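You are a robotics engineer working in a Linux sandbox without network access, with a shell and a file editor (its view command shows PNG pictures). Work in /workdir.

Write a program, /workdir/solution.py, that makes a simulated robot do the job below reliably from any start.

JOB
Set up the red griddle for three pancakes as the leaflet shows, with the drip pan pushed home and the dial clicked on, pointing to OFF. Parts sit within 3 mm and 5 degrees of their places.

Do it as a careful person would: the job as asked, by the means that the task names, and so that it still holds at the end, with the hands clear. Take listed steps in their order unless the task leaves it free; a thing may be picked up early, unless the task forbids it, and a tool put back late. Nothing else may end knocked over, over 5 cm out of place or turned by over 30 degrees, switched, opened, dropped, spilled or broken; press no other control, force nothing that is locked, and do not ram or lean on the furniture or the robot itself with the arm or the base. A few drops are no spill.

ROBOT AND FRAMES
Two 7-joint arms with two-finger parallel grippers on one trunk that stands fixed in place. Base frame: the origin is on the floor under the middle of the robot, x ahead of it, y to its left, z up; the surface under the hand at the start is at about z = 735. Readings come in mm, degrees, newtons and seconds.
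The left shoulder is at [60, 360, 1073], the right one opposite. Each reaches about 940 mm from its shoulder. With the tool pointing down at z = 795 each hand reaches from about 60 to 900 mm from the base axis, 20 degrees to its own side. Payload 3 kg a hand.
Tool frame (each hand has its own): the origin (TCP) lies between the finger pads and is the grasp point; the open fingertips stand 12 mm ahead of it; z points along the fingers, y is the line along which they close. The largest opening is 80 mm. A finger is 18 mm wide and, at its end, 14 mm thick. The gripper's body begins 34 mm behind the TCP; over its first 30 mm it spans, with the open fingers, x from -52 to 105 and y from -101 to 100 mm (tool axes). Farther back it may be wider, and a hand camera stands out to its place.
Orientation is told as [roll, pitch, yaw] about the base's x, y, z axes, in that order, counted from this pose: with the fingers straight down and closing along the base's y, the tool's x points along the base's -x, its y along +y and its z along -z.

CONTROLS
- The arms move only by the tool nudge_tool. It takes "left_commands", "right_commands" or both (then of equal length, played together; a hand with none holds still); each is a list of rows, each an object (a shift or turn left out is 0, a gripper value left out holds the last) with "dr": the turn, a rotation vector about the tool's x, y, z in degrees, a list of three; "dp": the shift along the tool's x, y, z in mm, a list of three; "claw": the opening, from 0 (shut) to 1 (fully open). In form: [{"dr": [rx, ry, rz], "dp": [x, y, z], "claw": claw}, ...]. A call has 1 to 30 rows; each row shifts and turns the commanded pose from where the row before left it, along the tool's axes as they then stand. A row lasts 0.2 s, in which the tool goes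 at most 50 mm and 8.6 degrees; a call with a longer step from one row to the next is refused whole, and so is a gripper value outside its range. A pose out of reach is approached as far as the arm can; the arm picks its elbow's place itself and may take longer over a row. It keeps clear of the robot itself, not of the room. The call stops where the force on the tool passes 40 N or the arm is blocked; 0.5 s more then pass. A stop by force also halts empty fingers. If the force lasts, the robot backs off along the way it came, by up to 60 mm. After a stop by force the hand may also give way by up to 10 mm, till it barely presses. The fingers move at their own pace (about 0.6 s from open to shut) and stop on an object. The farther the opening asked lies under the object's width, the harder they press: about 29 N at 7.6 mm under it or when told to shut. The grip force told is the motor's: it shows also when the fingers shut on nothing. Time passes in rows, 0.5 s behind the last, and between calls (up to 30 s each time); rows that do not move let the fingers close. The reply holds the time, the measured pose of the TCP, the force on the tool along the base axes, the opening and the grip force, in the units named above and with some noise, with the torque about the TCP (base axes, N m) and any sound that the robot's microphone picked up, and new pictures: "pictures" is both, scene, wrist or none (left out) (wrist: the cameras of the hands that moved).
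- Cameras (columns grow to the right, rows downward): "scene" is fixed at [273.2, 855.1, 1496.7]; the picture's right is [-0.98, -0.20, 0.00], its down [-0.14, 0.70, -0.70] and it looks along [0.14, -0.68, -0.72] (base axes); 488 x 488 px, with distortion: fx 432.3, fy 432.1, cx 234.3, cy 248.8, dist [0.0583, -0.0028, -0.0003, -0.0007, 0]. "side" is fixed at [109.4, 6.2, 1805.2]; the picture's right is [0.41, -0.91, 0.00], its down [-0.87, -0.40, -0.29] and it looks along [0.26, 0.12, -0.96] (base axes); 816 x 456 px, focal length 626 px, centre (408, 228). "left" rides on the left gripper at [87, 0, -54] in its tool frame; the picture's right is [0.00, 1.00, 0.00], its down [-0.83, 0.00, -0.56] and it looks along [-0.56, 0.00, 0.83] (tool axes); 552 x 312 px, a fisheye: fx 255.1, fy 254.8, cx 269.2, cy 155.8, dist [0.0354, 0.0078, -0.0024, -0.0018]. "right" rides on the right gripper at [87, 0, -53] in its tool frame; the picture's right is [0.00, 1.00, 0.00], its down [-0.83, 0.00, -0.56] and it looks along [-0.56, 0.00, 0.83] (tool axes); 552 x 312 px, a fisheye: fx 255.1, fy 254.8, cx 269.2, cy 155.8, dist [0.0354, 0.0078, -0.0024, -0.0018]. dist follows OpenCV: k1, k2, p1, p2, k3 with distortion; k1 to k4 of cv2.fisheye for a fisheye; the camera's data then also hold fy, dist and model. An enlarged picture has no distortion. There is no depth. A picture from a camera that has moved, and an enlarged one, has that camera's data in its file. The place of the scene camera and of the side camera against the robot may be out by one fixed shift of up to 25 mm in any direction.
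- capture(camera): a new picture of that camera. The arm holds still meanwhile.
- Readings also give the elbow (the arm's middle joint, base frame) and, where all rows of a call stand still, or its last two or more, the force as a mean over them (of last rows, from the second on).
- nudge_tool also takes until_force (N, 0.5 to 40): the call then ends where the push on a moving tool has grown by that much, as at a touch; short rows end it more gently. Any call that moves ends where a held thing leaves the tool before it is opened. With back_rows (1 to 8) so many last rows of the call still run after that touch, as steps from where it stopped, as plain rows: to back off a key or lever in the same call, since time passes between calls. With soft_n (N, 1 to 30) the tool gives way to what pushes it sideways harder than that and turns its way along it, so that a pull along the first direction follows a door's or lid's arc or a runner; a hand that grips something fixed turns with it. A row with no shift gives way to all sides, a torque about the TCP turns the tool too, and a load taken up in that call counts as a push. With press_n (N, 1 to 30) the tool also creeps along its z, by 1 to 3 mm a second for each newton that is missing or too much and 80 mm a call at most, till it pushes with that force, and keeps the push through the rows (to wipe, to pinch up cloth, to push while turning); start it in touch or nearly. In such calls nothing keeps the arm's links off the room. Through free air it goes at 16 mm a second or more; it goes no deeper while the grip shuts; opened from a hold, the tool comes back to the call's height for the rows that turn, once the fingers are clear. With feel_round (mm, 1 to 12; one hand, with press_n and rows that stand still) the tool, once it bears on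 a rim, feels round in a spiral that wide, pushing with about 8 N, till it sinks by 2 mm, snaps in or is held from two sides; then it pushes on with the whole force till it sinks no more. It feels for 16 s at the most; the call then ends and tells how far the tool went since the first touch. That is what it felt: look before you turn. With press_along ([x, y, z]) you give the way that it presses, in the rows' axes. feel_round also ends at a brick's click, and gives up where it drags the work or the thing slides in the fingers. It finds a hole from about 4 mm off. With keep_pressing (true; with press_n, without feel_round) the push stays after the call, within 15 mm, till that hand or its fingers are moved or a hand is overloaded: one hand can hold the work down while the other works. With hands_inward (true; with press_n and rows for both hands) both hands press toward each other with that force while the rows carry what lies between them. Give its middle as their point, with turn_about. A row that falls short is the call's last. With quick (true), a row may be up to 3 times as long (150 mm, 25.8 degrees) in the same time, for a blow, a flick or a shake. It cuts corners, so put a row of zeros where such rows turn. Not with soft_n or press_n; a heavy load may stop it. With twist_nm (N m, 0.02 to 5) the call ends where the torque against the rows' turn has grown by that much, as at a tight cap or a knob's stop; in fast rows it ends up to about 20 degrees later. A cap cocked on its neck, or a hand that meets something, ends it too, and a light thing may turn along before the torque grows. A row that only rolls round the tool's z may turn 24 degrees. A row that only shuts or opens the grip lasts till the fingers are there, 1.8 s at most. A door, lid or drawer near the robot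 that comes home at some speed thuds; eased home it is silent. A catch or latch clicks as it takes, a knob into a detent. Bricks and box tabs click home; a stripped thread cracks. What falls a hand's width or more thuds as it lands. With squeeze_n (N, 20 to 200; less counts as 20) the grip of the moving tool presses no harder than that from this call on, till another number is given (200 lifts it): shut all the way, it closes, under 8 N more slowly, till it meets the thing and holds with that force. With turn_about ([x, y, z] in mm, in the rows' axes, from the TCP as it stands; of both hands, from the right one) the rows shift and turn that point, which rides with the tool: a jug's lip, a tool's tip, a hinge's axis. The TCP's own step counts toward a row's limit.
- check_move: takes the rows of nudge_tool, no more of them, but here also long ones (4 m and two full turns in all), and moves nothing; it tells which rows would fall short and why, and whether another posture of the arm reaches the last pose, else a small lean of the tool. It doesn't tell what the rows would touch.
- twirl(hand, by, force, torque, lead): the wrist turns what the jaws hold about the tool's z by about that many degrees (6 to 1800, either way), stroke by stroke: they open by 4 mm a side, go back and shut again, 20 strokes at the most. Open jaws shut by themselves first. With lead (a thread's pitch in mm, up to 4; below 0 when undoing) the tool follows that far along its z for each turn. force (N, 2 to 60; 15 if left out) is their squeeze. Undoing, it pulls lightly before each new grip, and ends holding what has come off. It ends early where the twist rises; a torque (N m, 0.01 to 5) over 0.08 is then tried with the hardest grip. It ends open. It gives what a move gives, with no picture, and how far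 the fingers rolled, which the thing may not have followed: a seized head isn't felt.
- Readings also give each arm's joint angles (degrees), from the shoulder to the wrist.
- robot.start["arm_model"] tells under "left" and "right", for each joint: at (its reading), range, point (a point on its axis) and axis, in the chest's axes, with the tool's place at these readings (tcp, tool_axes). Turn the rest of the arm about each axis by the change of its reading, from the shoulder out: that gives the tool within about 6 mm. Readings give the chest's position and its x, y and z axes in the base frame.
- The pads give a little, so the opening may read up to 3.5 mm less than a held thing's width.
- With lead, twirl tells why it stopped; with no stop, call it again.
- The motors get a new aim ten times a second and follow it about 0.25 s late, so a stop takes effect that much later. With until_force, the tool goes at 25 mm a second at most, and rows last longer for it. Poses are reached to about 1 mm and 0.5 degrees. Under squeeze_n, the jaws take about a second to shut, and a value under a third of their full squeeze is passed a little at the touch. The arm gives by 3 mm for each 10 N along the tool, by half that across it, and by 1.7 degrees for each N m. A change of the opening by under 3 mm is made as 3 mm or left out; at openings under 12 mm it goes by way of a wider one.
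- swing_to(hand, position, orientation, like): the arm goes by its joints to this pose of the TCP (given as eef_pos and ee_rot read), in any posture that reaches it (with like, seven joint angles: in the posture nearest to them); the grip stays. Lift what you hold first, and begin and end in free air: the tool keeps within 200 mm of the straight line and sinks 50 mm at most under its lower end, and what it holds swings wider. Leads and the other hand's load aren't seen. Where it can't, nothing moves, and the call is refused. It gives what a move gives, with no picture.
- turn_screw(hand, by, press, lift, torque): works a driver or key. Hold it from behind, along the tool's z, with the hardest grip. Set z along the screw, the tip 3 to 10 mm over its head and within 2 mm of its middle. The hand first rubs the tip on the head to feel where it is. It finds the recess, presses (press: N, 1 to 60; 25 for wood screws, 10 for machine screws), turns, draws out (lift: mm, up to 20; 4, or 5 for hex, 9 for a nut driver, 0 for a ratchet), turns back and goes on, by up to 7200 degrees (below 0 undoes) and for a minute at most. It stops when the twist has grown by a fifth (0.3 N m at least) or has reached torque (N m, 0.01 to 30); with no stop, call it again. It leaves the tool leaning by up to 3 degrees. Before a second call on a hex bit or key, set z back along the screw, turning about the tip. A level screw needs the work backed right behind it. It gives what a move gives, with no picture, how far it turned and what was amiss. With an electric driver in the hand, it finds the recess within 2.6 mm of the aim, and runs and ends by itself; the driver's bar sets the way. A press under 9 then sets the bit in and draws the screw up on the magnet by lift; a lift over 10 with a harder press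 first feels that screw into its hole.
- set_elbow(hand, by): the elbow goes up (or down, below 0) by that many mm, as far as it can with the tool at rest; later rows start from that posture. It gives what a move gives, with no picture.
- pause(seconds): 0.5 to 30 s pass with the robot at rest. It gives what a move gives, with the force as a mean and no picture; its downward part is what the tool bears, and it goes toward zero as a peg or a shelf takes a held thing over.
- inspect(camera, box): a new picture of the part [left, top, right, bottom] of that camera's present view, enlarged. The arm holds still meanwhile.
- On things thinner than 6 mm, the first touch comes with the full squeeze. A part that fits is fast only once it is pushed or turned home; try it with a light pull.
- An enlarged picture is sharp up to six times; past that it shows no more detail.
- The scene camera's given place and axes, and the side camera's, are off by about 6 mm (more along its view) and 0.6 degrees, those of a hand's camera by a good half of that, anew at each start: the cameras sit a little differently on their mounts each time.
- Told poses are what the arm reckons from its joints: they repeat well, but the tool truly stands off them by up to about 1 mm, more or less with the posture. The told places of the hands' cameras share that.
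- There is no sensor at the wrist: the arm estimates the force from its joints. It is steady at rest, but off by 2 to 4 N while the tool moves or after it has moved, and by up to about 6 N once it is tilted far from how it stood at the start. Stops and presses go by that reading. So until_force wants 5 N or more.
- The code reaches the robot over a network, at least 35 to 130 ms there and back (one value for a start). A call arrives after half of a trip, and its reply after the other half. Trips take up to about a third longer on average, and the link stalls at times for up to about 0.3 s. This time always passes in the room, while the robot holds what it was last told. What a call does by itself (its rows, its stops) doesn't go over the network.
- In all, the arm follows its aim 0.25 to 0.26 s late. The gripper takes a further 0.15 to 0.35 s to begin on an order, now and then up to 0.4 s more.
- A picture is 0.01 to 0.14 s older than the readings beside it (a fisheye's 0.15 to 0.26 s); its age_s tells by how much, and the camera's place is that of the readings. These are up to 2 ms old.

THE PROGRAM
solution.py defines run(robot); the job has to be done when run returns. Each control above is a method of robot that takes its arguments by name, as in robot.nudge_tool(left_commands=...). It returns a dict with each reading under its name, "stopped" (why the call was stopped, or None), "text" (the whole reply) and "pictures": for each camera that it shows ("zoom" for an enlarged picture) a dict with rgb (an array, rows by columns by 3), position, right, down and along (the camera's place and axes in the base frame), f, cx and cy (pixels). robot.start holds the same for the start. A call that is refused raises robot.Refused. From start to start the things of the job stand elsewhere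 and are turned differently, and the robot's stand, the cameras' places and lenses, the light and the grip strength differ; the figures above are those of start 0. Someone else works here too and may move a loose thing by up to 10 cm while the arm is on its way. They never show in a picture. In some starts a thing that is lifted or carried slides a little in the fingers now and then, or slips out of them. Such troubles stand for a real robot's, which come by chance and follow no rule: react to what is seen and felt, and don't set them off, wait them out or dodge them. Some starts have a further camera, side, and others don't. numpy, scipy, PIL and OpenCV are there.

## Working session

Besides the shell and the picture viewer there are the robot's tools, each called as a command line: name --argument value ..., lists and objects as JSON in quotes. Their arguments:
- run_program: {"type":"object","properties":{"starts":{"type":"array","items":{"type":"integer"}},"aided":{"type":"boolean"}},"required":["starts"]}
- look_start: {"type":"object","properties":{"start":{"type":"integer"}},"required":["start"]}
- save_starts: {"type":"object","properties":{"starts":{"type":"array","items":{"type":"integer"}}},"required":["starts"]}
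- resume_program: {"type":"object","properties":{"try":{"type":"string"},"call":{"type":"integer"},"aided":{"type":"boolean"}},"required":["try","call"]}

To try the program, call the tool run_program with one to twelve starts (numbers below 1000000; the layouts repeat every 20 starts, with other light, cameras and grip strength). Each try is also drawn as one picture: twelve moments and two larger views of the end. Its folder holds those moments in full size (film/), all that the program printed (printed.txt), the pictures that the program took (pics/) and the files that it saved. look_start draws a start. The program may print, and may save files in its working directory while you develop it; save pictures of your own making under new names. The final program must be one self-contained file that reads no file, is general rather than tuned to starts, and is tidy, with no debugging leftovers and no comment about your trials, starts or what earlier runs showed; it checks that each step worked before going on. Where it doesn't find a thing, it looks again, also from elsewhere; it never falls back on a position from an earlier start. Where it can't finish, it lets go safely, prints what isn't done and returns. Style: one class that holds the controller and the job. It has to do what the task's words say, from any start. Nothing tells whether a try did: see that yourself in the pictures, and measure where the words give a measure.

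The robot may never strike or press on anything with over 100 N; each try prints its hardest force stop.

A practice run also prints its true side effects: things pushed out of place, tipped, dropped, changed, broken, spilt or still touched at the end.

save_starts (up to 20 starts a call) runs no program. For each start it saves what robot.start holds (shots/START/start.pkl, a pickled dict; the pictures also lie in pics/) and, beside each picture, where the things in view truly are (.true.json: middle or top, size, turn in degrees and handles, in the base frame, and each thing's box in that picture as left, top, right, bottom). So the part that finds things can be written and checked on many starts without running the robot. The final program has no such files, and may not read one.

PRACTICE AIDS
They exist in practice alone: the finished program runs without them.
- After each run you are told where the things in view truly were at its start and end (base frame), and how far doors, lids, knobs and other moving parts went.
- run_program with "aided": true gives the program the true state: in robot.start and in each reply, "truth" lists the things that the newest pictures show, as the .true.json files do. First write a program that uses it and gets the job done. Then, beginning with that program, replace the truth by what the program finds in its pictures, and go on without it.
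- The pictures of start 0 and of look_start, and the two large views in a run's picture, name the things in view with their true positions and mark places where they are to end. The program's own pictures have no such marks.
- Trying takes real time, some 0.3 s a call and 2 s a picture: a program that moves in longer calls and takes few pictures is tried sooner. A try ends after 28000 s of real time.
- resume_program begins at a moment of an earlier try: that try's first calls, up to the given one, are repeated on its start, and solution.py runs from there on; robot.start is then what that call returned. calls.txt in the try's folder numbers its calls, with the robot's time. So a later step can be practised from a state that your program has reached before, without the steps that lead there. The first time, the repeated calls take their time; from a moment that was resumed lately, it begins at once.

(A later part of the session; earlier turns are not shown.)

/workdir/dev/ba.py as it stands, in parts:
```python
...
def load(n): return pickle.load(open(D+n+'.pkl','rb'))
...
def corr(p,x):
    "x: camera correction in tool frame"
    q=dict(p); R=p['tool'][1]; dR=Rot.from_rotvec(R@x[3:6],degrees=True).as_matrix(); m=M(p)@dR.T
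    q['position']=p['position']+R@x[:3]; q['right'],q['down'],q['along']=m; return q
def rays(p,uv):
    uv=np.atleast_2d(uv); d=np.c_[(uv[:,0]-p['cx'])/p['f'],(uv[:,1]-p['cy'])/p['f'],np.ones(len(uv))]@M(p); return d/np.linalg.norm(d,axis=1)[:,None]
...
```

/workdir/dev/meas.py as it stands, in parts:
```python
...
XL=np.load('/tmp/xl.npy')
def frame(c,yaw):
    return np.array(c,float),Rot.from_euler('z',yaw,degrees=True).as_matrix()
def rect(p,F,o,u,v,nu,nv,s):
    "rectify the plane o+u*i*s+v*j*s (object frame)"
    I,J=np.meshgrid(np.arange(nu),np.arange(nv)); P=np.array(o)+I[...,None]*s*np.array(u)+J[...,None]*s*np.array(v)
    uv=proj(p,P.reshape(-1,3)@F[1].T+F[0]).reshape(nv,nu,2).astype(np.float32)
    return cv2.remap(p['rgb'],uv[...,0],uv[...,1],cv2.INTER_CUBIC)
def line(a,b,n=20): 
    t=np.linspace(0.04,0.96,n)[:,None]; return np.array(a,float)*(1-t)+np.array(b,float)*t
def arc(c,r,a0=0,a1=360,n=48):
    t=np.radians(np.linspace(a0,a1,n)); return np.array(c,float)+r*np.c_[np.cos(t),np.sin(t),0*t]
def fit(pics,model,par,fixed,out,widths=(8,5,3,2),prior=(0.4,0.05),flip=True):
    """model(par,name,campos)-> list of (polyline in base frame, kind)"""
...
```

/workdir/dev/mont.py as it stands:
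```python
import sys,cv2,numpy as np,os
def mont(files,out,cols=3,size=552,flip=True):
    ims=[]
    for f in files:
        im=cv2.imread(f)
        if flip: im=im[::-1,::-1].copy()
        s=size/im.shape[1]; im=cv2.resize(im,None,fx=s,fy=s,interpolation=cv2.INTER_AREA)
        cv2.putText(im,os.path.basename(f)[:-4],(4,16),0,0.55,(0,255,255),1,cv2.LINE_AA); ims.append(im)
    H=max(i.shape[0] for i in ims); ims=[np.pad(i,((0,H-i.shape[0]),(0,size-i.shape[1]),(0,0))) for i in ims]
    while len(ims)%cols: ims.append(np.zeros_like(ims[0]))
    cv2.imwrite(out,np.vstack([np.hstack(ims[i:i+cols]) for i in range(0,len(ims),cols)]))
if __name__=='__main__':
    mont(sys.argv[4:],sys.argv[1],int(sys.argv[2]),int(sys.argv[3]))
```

View /tmp/a.png

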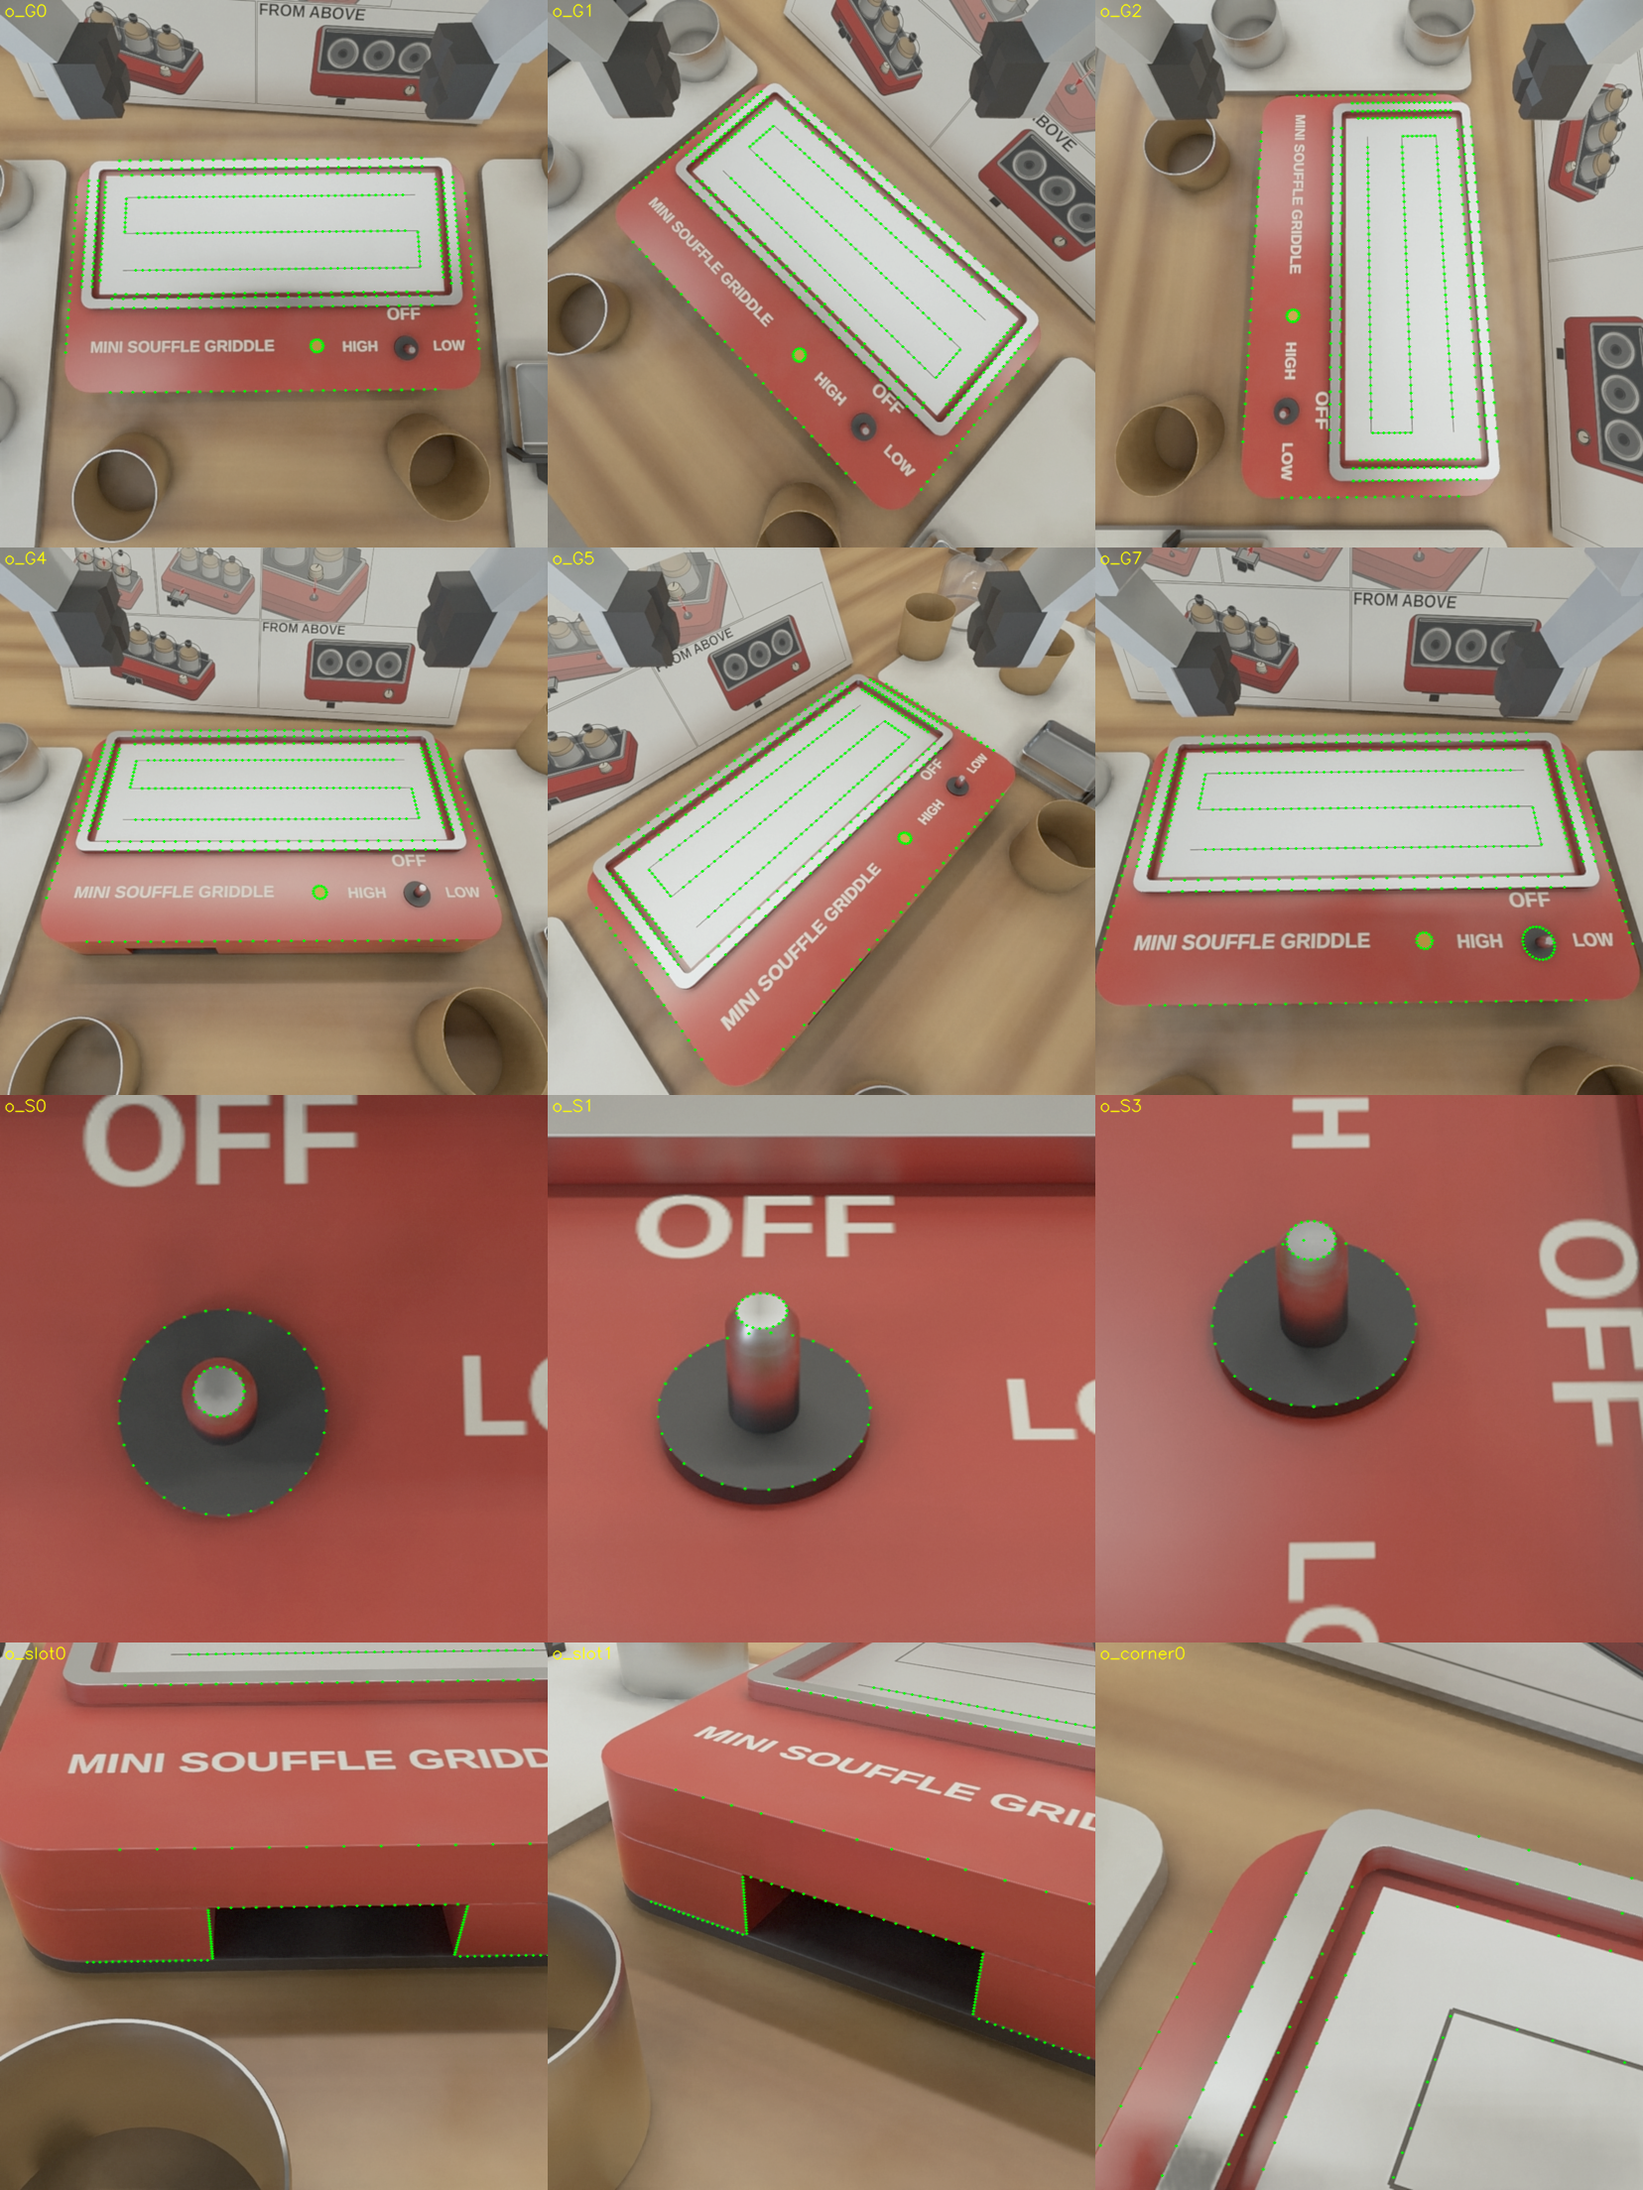

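```bash
cd /workdir; cat > /tmp/m3.py <<'E'
import sys; sys.path.insert(0,'/workdir/dev')
from meas import *
pics={n:corr(load(n),XL) for n in ['P0','P1','P2','Pd0','Pd1','Pd2']}
par=dict(x=445,y=555,z=743,yaw=0,th=5,hw=135,hd=50,sp=88,sy=-3,ro=35,ri=33,rb=32,rz=9,wz=30,wy=48,ww=132,wt=2)
def model(q,n,cam):
    g=type('q',(),q); o=[]
    def L(a,b,k='e',n=20): o.append((line(a,b,n),k))
    F=frame([g.x,g.y,g.z],g.yaw); c=(cam-F[0])@F[1]
    for s in(-1,1):
        z=0 if c[0]*s>g.hw else g.th
        L([s*g.hw,-45,z],[s*g.hw,40,z])
    L([-130,-g.hd,0 if c[1]<-g.hd else g.th],[130,-g.hd,0 if c[1]<-g.hd else g.th],n=40)
    if c[1]<45: L([-130,g.wy+g.wt-.3,g.wz-.3],[130,g.wy+g.wt-.3,g.wz-.3],n=40)
    for k in(-1,0,1):
        a=np.degrees(np.arctan2(c[1]-g.sy,c[0]-k*g.sp))
        o.append((arc([k*g.sp,g.sy,g.rz],g.ri,a+100,a+260,30),'e'))
        o.append((arc([k*g.sp,g.sy,g.th],g.rb,a+100,a+260,30),'e'))
        if np.hypot(c[1]-g.sy,c[0]-k*g.sp)>70:
            o.append((arc([k*g.sp,g.sy,g.rz],g.ro,a-50,a+50,20),'e'))
            o.append((arc([k*g.sp,g.sy,g.th],g.ro,a-50,a+50,20),'e'))
    return [(c@F[1].T+F[0],k) for c,k in o]
p=pics['P0']; F=frame([445,555,743],0)
cv2.imwrite('/tmp/b.png',(255*(rect(p,F,[-140,60,5],[1,0,0],[0,-1,0],1120,480,0.25)/255.)**0.6).astype(np.uint8)[...,::-1])
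q=fit(pics,model,par,['ww','wt'],'/tmp/a.png',widths=(8,5,3,2))
E
time python3 /tmp/m3.py
```

```text
Traceback (most recent call last):
  File "/tmp/m3.py", line 24, in <module>
    q=fit(pics,model,par,['ww','wt'],'/tmp/a.png',widths=(8,5,3,2))
  File "/workdir/dev/meas.py", line 43, in fit
    x=least_squares(res,x,loss='cauchy',max_nfev=15).x
      ~~~~~~~~~~~~~^^^^^^^^^^^^^^^^^^^^^^^^^^^^^^^^^
  File "/workdir/dev/meas.py", line 42, in res
    return np.r_[(((uv-T)*N).sum(1)*W)/0.5,3*(e[:,:3]/prior[0]).ravel(),3*(e[:,3:]/prior[1]).ravel(),(x[:len(keys)]-x0)/5]
                    ~~^~
ValueError: operands could not be broadcast together with shapes (2480,2) (2400,2) 

real	0m2.961s
user	0m4.255s
sys	0m0.112s
```

View /tmp/a.png

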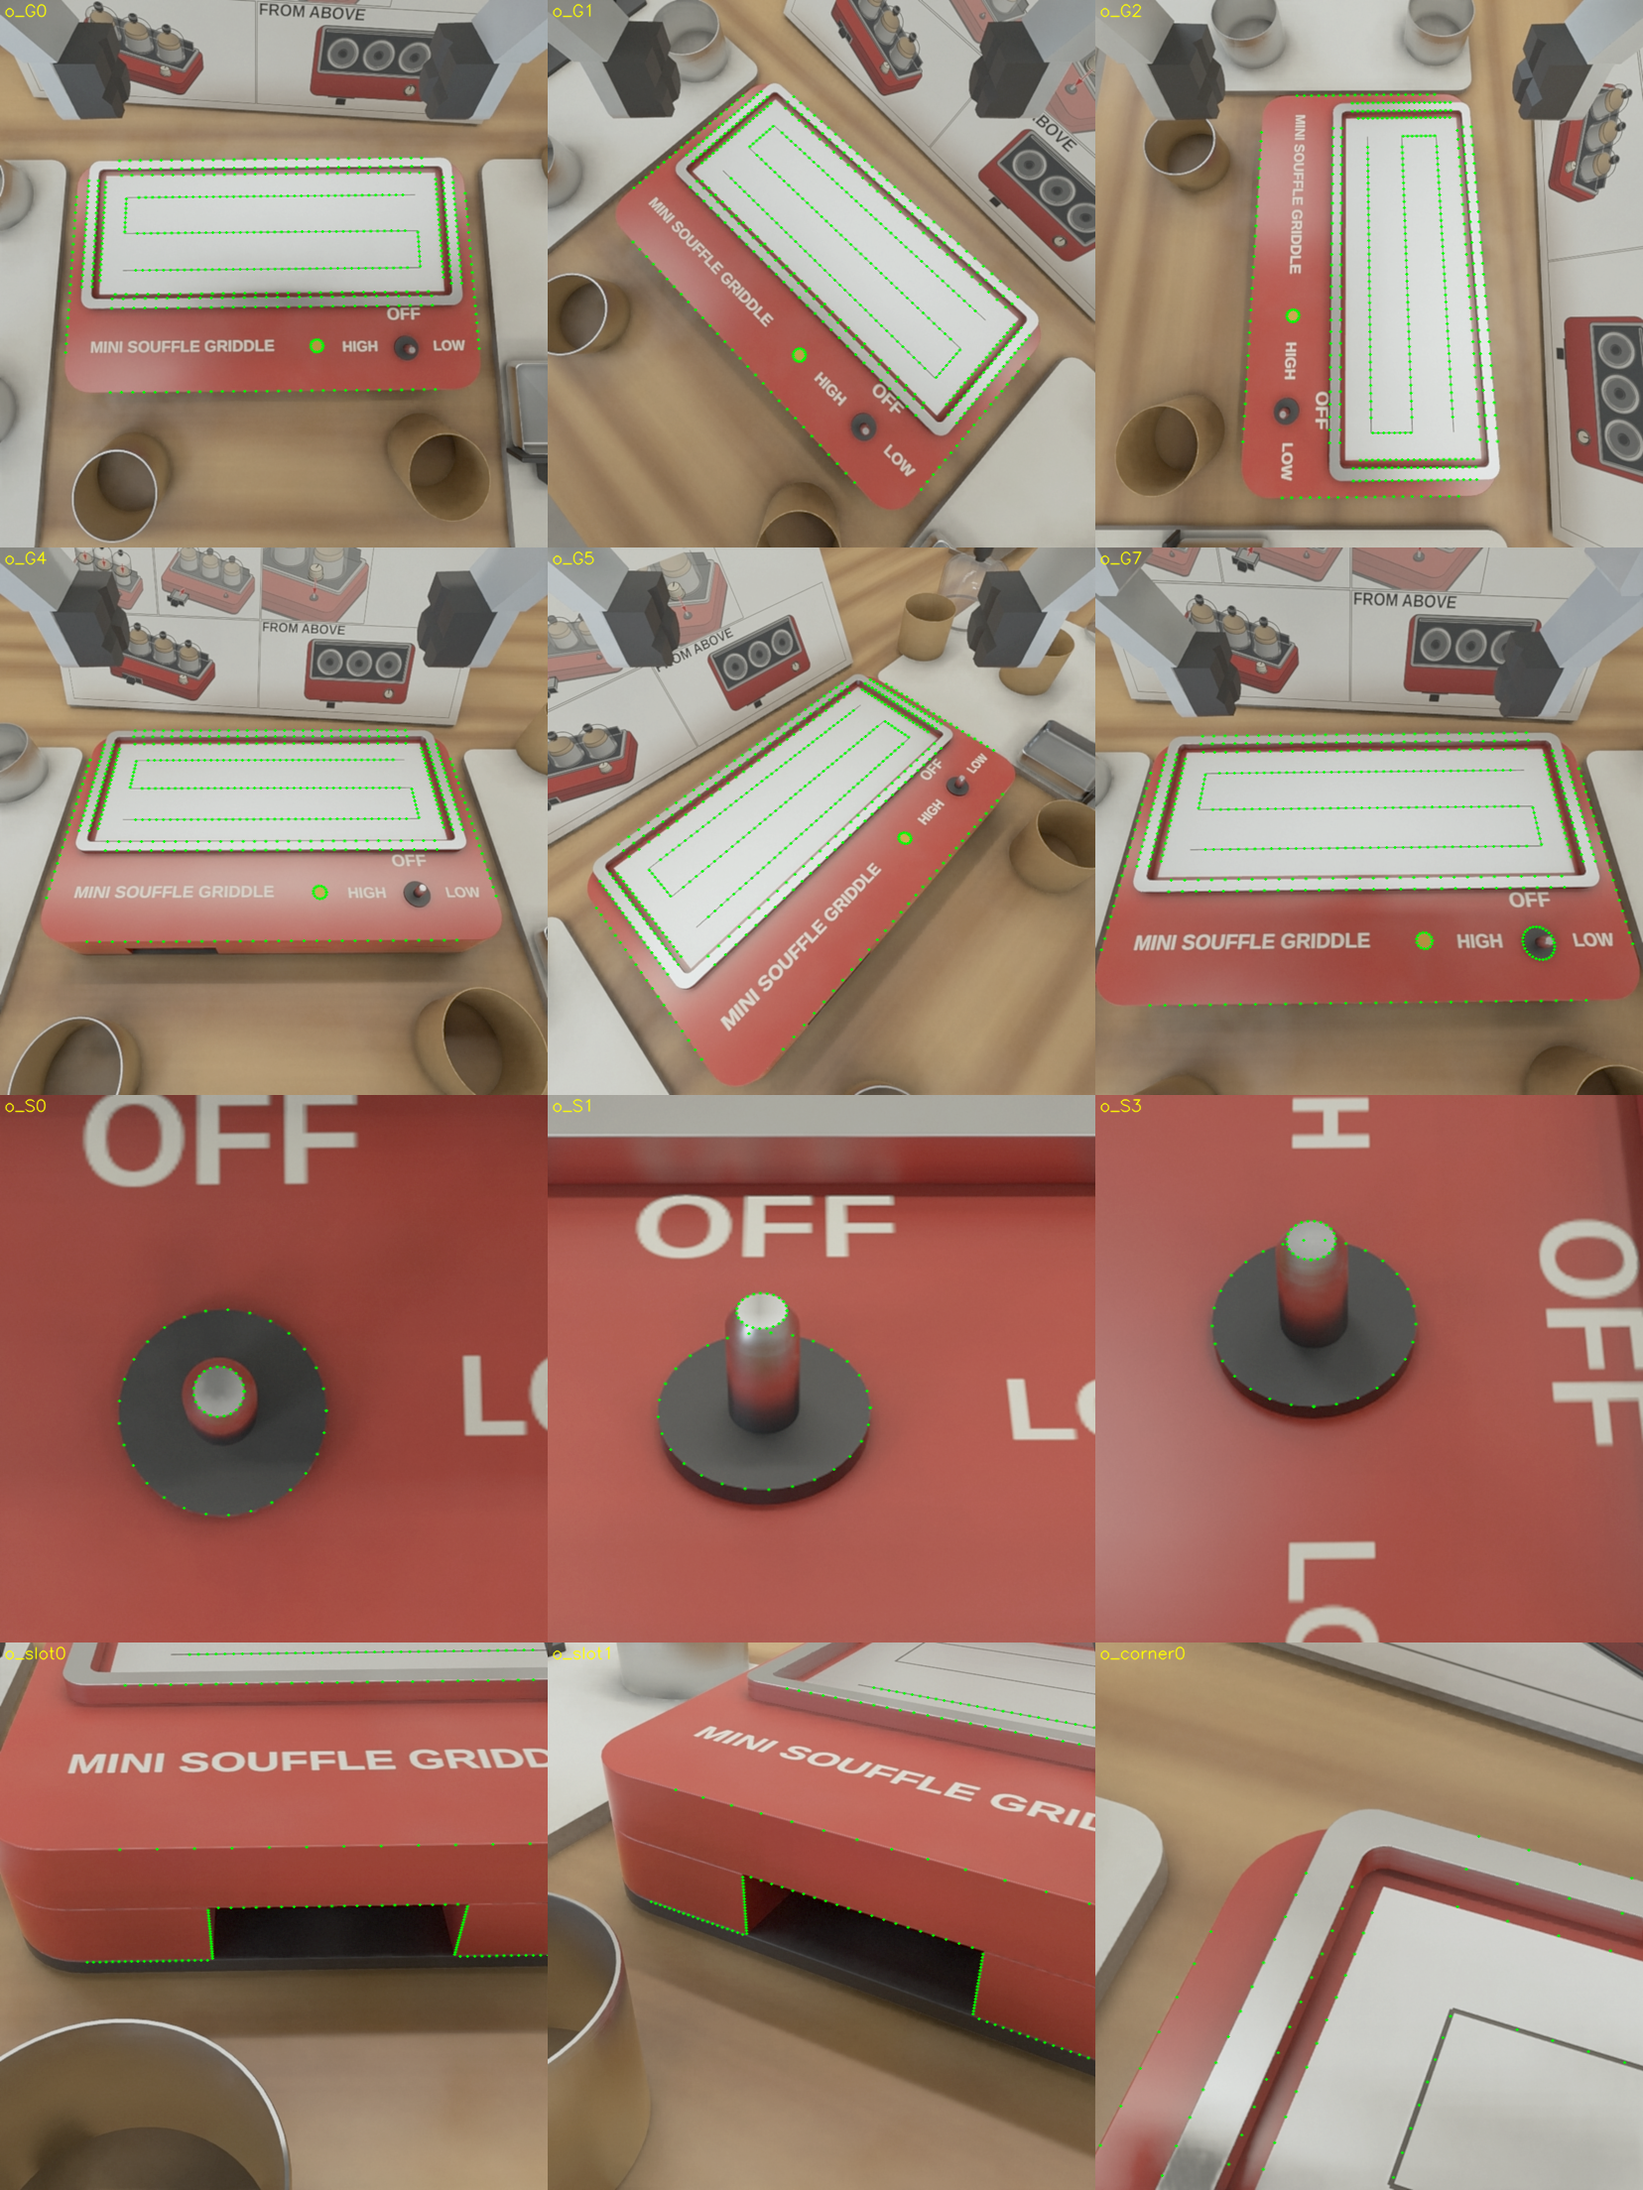

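```bash
cd /workdir; sed -i "s/c=(cam-F\[0\])@F\[1\]/c=pics[n]['position']-np.array([445,555,743])/" /tmp/m3.py; python3 /tmp/m3.py && python3 -c "
import cv2; a=cv2.imread('/tmp/a.png'); cv2.imwrite('/tmp/a.png',a[552:])"
```

```text
Traceback (most recent call last):
  File "/tmp/m3.py", line 24, in <module>
    q=fit(pics,model,par,['ww','wt'],'/tmp/a.png',widths=(8,5,3,2))
  File "/workdir/dev/meas.py", line 43, in fit
    x=least_squares(res,x,loss='cauchy',max_nfev=15).x
      ~~~~~~~~~~~~~^^^^^^^^^^^^^^^^^^^^^^^^^^^^^^^^^
  File "/workdir/dev/meas.py", line 42, in res
    return np.r_[(((uv-T)*N).sum(1)*W)/0.5,3*(e[:,:3]/prior[0]).ravel(),3*(e[:,3:]/prior[1]).ravel(),(x[:len(keys)]-x0)/5]
                    ~~^~
ValueError: operands could not be broadcast together with shapes (2320,2) (2400,2) 
```

```bash
cd /workdir; sed -i "s/if np.hypot(c\[1\]-g.sy,c\[0\]-k\*g.sp)>70/if np.hypot(c[1],c[0]-k*88)>70/" /tmp/m3.py; sed -i 's/sp=88/sp=87/' /tmp/m3.py; python3 /tmp/m3.py 2>&1 | tail -3; python3 -c "
import cv2,numpy as np; a=cv2.imread('/tmp/a.png'); b=cv2.imread('/tmp/b.png'); b=np.pad(b,((0,0),(0,a.shape[1]-b.shape[1]),(0,0))); cv2.imwrite('/tmp/c.png',np.vstack([a[552:1104],b]))"
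```

```text
median px 0.25 n 1597
{'x': 444.91, 'y': 554.34, 'z': 742.65, 'yaw': -0.35, 'th': 4.09, 'hw': 134.83, 'hd': 48.72, 'sp': 85.81, 'sy': -3.83, 'ro': 34.55, 'ri': 32.88, 'rb': 34.03, 'rz': 8.75, 'wz': 22.63, 'wy': 49.52, 'ww': 132.0, 'wt': 2.0}
```

View /tmp/c.png

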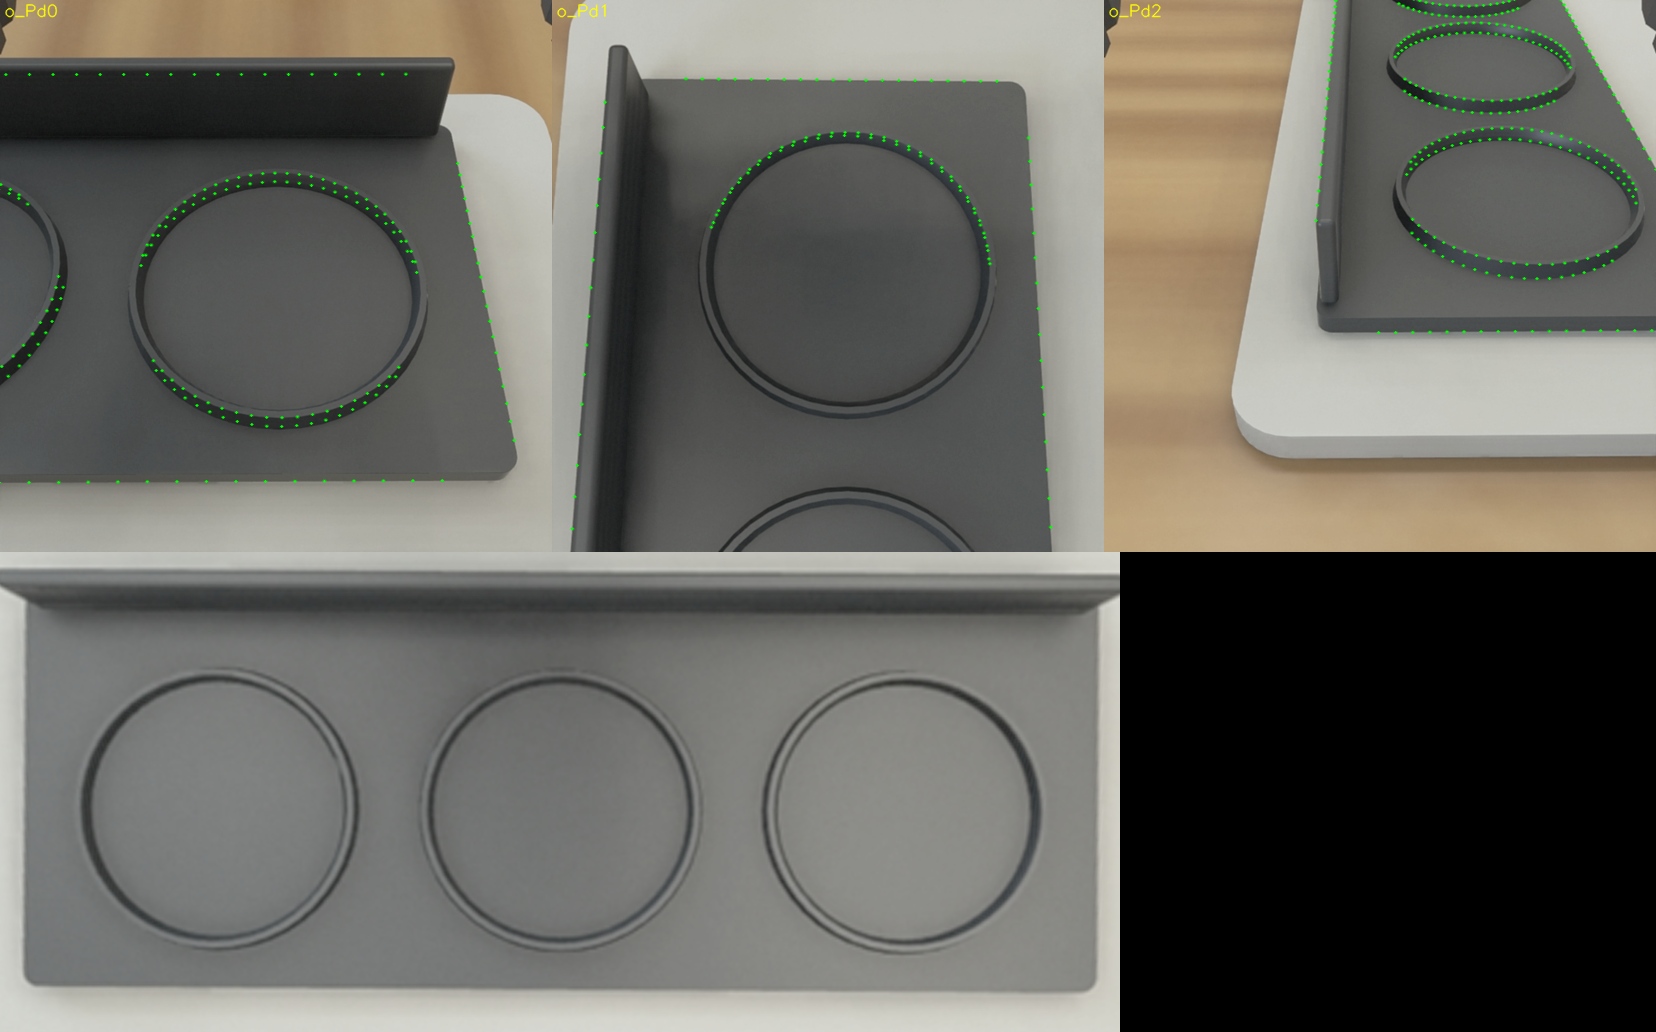

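```bash
cd /workdir; cat > /tmp/m3.py <<'E'
import sys; sys.path.insert(0,'/workdir/dev')
from meas import *
pics={n:corr(load(n),XL) for n in ['Pd0','Pd1','Pd2','P0','P1','P2']}
par=dict(x=445,y=555,z=742.6,yaw=-0.35,th=5,hw=135,hd=50,sp=86,sy=-4.5,ro=34.6,ri=33,rb=31.7,rz=9,wz=30,wy=49.7,ww=132,wt=46)
def model(q,n,cam):
    g=type('q',(),q); o=[]
    def L(a,b,k='e',n=20): o.append((line(a,b,n),k))
    F=frame([g.x,g.y,g.z],g.yaw); c=pics[n]['position']-np.array([445,555,743])
    for s in(-1,1):
        z=0 if c[0]*s>135 else g.th
        L([s*g.hw,-45,z],[s*g.hw,40,z])
    L([-130,-g.hd,0 if c[1]<-50 else g.th],[130,-g.hd,0 if c[1]<-50 else g.th],n=40)
    if c[1]<45: L([-130,g.wy,g.wz-.3],[130,g.wy,g.wz-.3],n=40)
    if n=='Pd0': L([60,g.wt,g.th],[130,g.wt,g.th],n=20)
    if n=='Pd1': L([g.ww,46.5,g.wz-.3],[g.ww,49,g.wz-.3],n=5)
    for k in(-1,0,1):
        a=np.degrees(np.arctan2(c[1]+4,c[0]-k*86))
        o.append((arc([k*g.sp,g.sy,g.rz],g.ri,a+100,a+260,30),'+'))
        o.append((arc([k*g.sp,g.sy,g.th],g.rb,a+100,a+260,30),'-'))
        if np.hypot(c[1],c[0]-k*88)>70:
            o.append((arc([k*g.sp,g.sy,g.rz],g.ro,a-50,a+50,20),'-'))
            o.append((arc([k*g.sp,g.sy,g.th],g.ro,a-50,a+50,20),'+'))
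    return [(c@F[1].T+F[0],k) for c,k in o]
q=fit(pics,model,par,['hd','wz'],'/tmp/a.png',widths=(6,4,3,2))
E
python3 /tmp/m3.py 2>&1 | tail -3
cat > /tmp/m4.py <<'E'
import sys; sys.path.insert(0,'/workdir/dev')
from meas import *
def far(c,r,cam,a0,a1,n=30):
    a=np.degrees(np.arctan2(cam[1]-c[1],cam[0]-c[0])); return arc(c,r,a+a0,a+a1,n)
pics={n:corr(load(n),XL) for n in ['R0','R1']}
par=dict(x=393,y=418,z=743,ro=31,ri=30,h=39.7,rb=31,rbi=30)
def model(q,n,cam):
    g=type('q',(),q); cam=pics[n]['position']; T=[g.x,g.y,g.z+g.h]; Bm=[g.x,g.y,g.z]
    o=[(far(T,g.ro,cam,90,270),'e'),(far(T,g.ri,cam,0,360,60),'e'),(far(Bm,g.rbi,cam,140,220),'e')]
    if n=='R1': o.append((far(Bm,g.rb,cam,-70,70),'e'))
    return o
q=fit(pics,model,par,['h'],'/tmp/b.png',widths=(8,4,3,2))
E
python3 /tmp/m4.py 2>&1 | tail -3
python3 -c "
import cv2,numpy as np; a=cv2.imread('/tmp/a.png'); b=cv2.imread('/tmp/b.png'); cv2.imwrite('/tmp/c.png',np.vstack([a[:552],b]))"
```

```text
median px 0.24 n 1780
{'x': 445.13, 'y': 555.7, 'z': 741.96, 'yaw': -0.36, 'th': 4.92, 'hw': 134.78, 'hd': 50.0, 'sp': 85.83, 'sy': -5.08, 'ro': 34.81, 'ri': 32.87, 'rb': 31.87, 'rz': 9.3, 'wz': 30.0, 'wy': 48.38, 'ww': 132.0, 'wt': 44.37}
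median px 0.19 n 245
{'x': 393.09, 'y': 418.44, 'z': 743.27, 'ro': 30.38, 'ri': 29.63, 'h': 39.7, 'rb': 30.56, 'rbi': 29.54}
```

View /tmp/c.png

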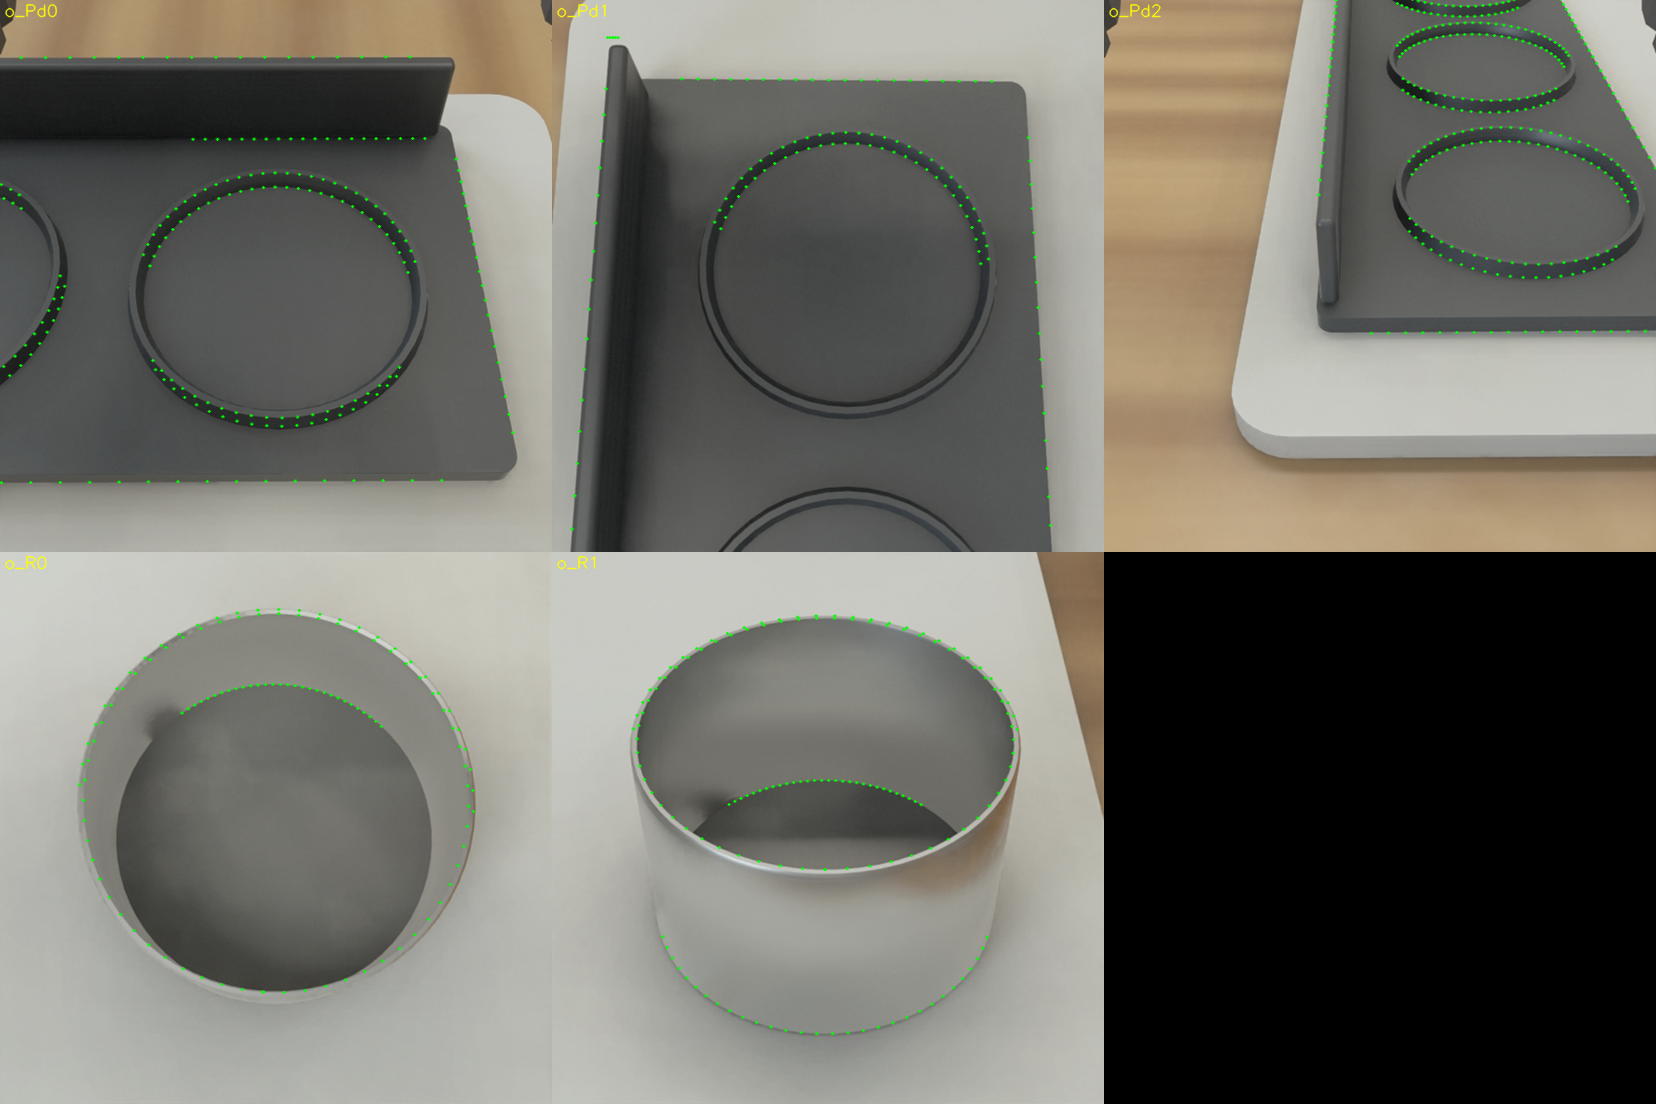

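```bash
cd /workdir; cat > /tmp/m5.py <<'E'
import sys; sys.path.insert(0,'/workdir/dev')
from meas import *
from scipy.optimize import least_squares
# hand-picked points (in the flipped montage coordinates)
def ray(n,u,v):
    p=load(n); return p['position'],rays(p,[551-u,551-v])[0]
def onz(n,u,v,z):
    c,d=ray(n,u,v); return c+d*(z-c[2])/d[2]
def profile(n,ax,pts,label):
    # silhouette points: closest approach of the ray to the vertical axis
    for u,v in pts:
        c,d=ray(n,u,v); t=(np.array(ax)-c[:2])@d[:2]/(d[:2]@d[:2]); q=c+t*d; print(label,(u,v),'r %.1f z %.1f'%(np.linalg.norm(q[:2]-ax),q[2]-743))
def side(n,ax,name,R,H,s):
    p=load(n); a=np.array(ax)-p['position'][:2]; a/=np.linalg.norm(a)
    im=rect(p,(np.r_[ax,743],np.eye(3)),[-a[1]*R,a[0]*R,H],[a[1],-a[0],0],[0,0,-1],int(2*R/s),int((H+R)/s),s)
    return im
from mont import mont
mont([D+n+'.png' for n in ['K0','C0','C1','D0','D2','pan0','pan3']],'/tmp/a.png',4,420)
E
python3 /tmp/m5.py
cat > /tmp/m6.py <<'E'
import sys; sys.path.insert(0,'/workdir/dev')
from meas import *
def far(c,r,cam,a0,a1,n=30):
    a=np.degrees(np.arctan2(cam[1]-c[1],cam[0]-c[0])); return arc(c,r,a+a0,a+a1,n)
def ray(n,u,v):
    p=load(n); return p['position'],rays(p,[551-u,551-v])[0]
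# pan corners from hand-picked points
pts={'pan1':{'fl':(127,331),'fr':(441,325),'fbl':(140,396),'fbr':(430,391),'hl':(224,412),'hr':(347,410),'hbl':(229,464),'hbr':(342,462),'hkl':(227,352),'hkr':(342,350),'bm':(277,160),'sl':(160,260),'sr':(398,256)},
     'pan2':{'fl':(133,208),'fr':(268,391),'fbr':(265,452),'hl':(91,303),'hr':(134,369),'hbr':(139,413),'hkl':(160,275),'hkr':(207,338),'bm':(430,212),'sl':(262,191),'sr':(388,331)}}
for k in pts['pan1']:
    if k in pts['pan2']:
        A=0;b=0
        for n in pts:
            c,d=ray(n,*pts[n][k]); a=np.eye(3)-np.outer(d,d); A=A+a; b=b+a@c
        print(k,(np.linalg.solve(A,b)-[388,-47,743]).round(1))
E
python3 /tmp/m6.py
```

```text
fl [-23.6  32.7  17.7]
fr [-23.3 -37.3  19.9]
fbr [-24.6 -37.7  -2.6]
hl [-44.   10.1  14.5]
hr [-43.9 -15.2  16.3]
hbr [-45.2 -14.9  -1. ]
hkl [-26.5  10.4  13.8]
hkr [-26.6 -15.2  15.5]
bm [47.4 -2.  11.2]
sl [12.4 30.2  7.5]
sr [ 10.6 -32.2  10.9]
```

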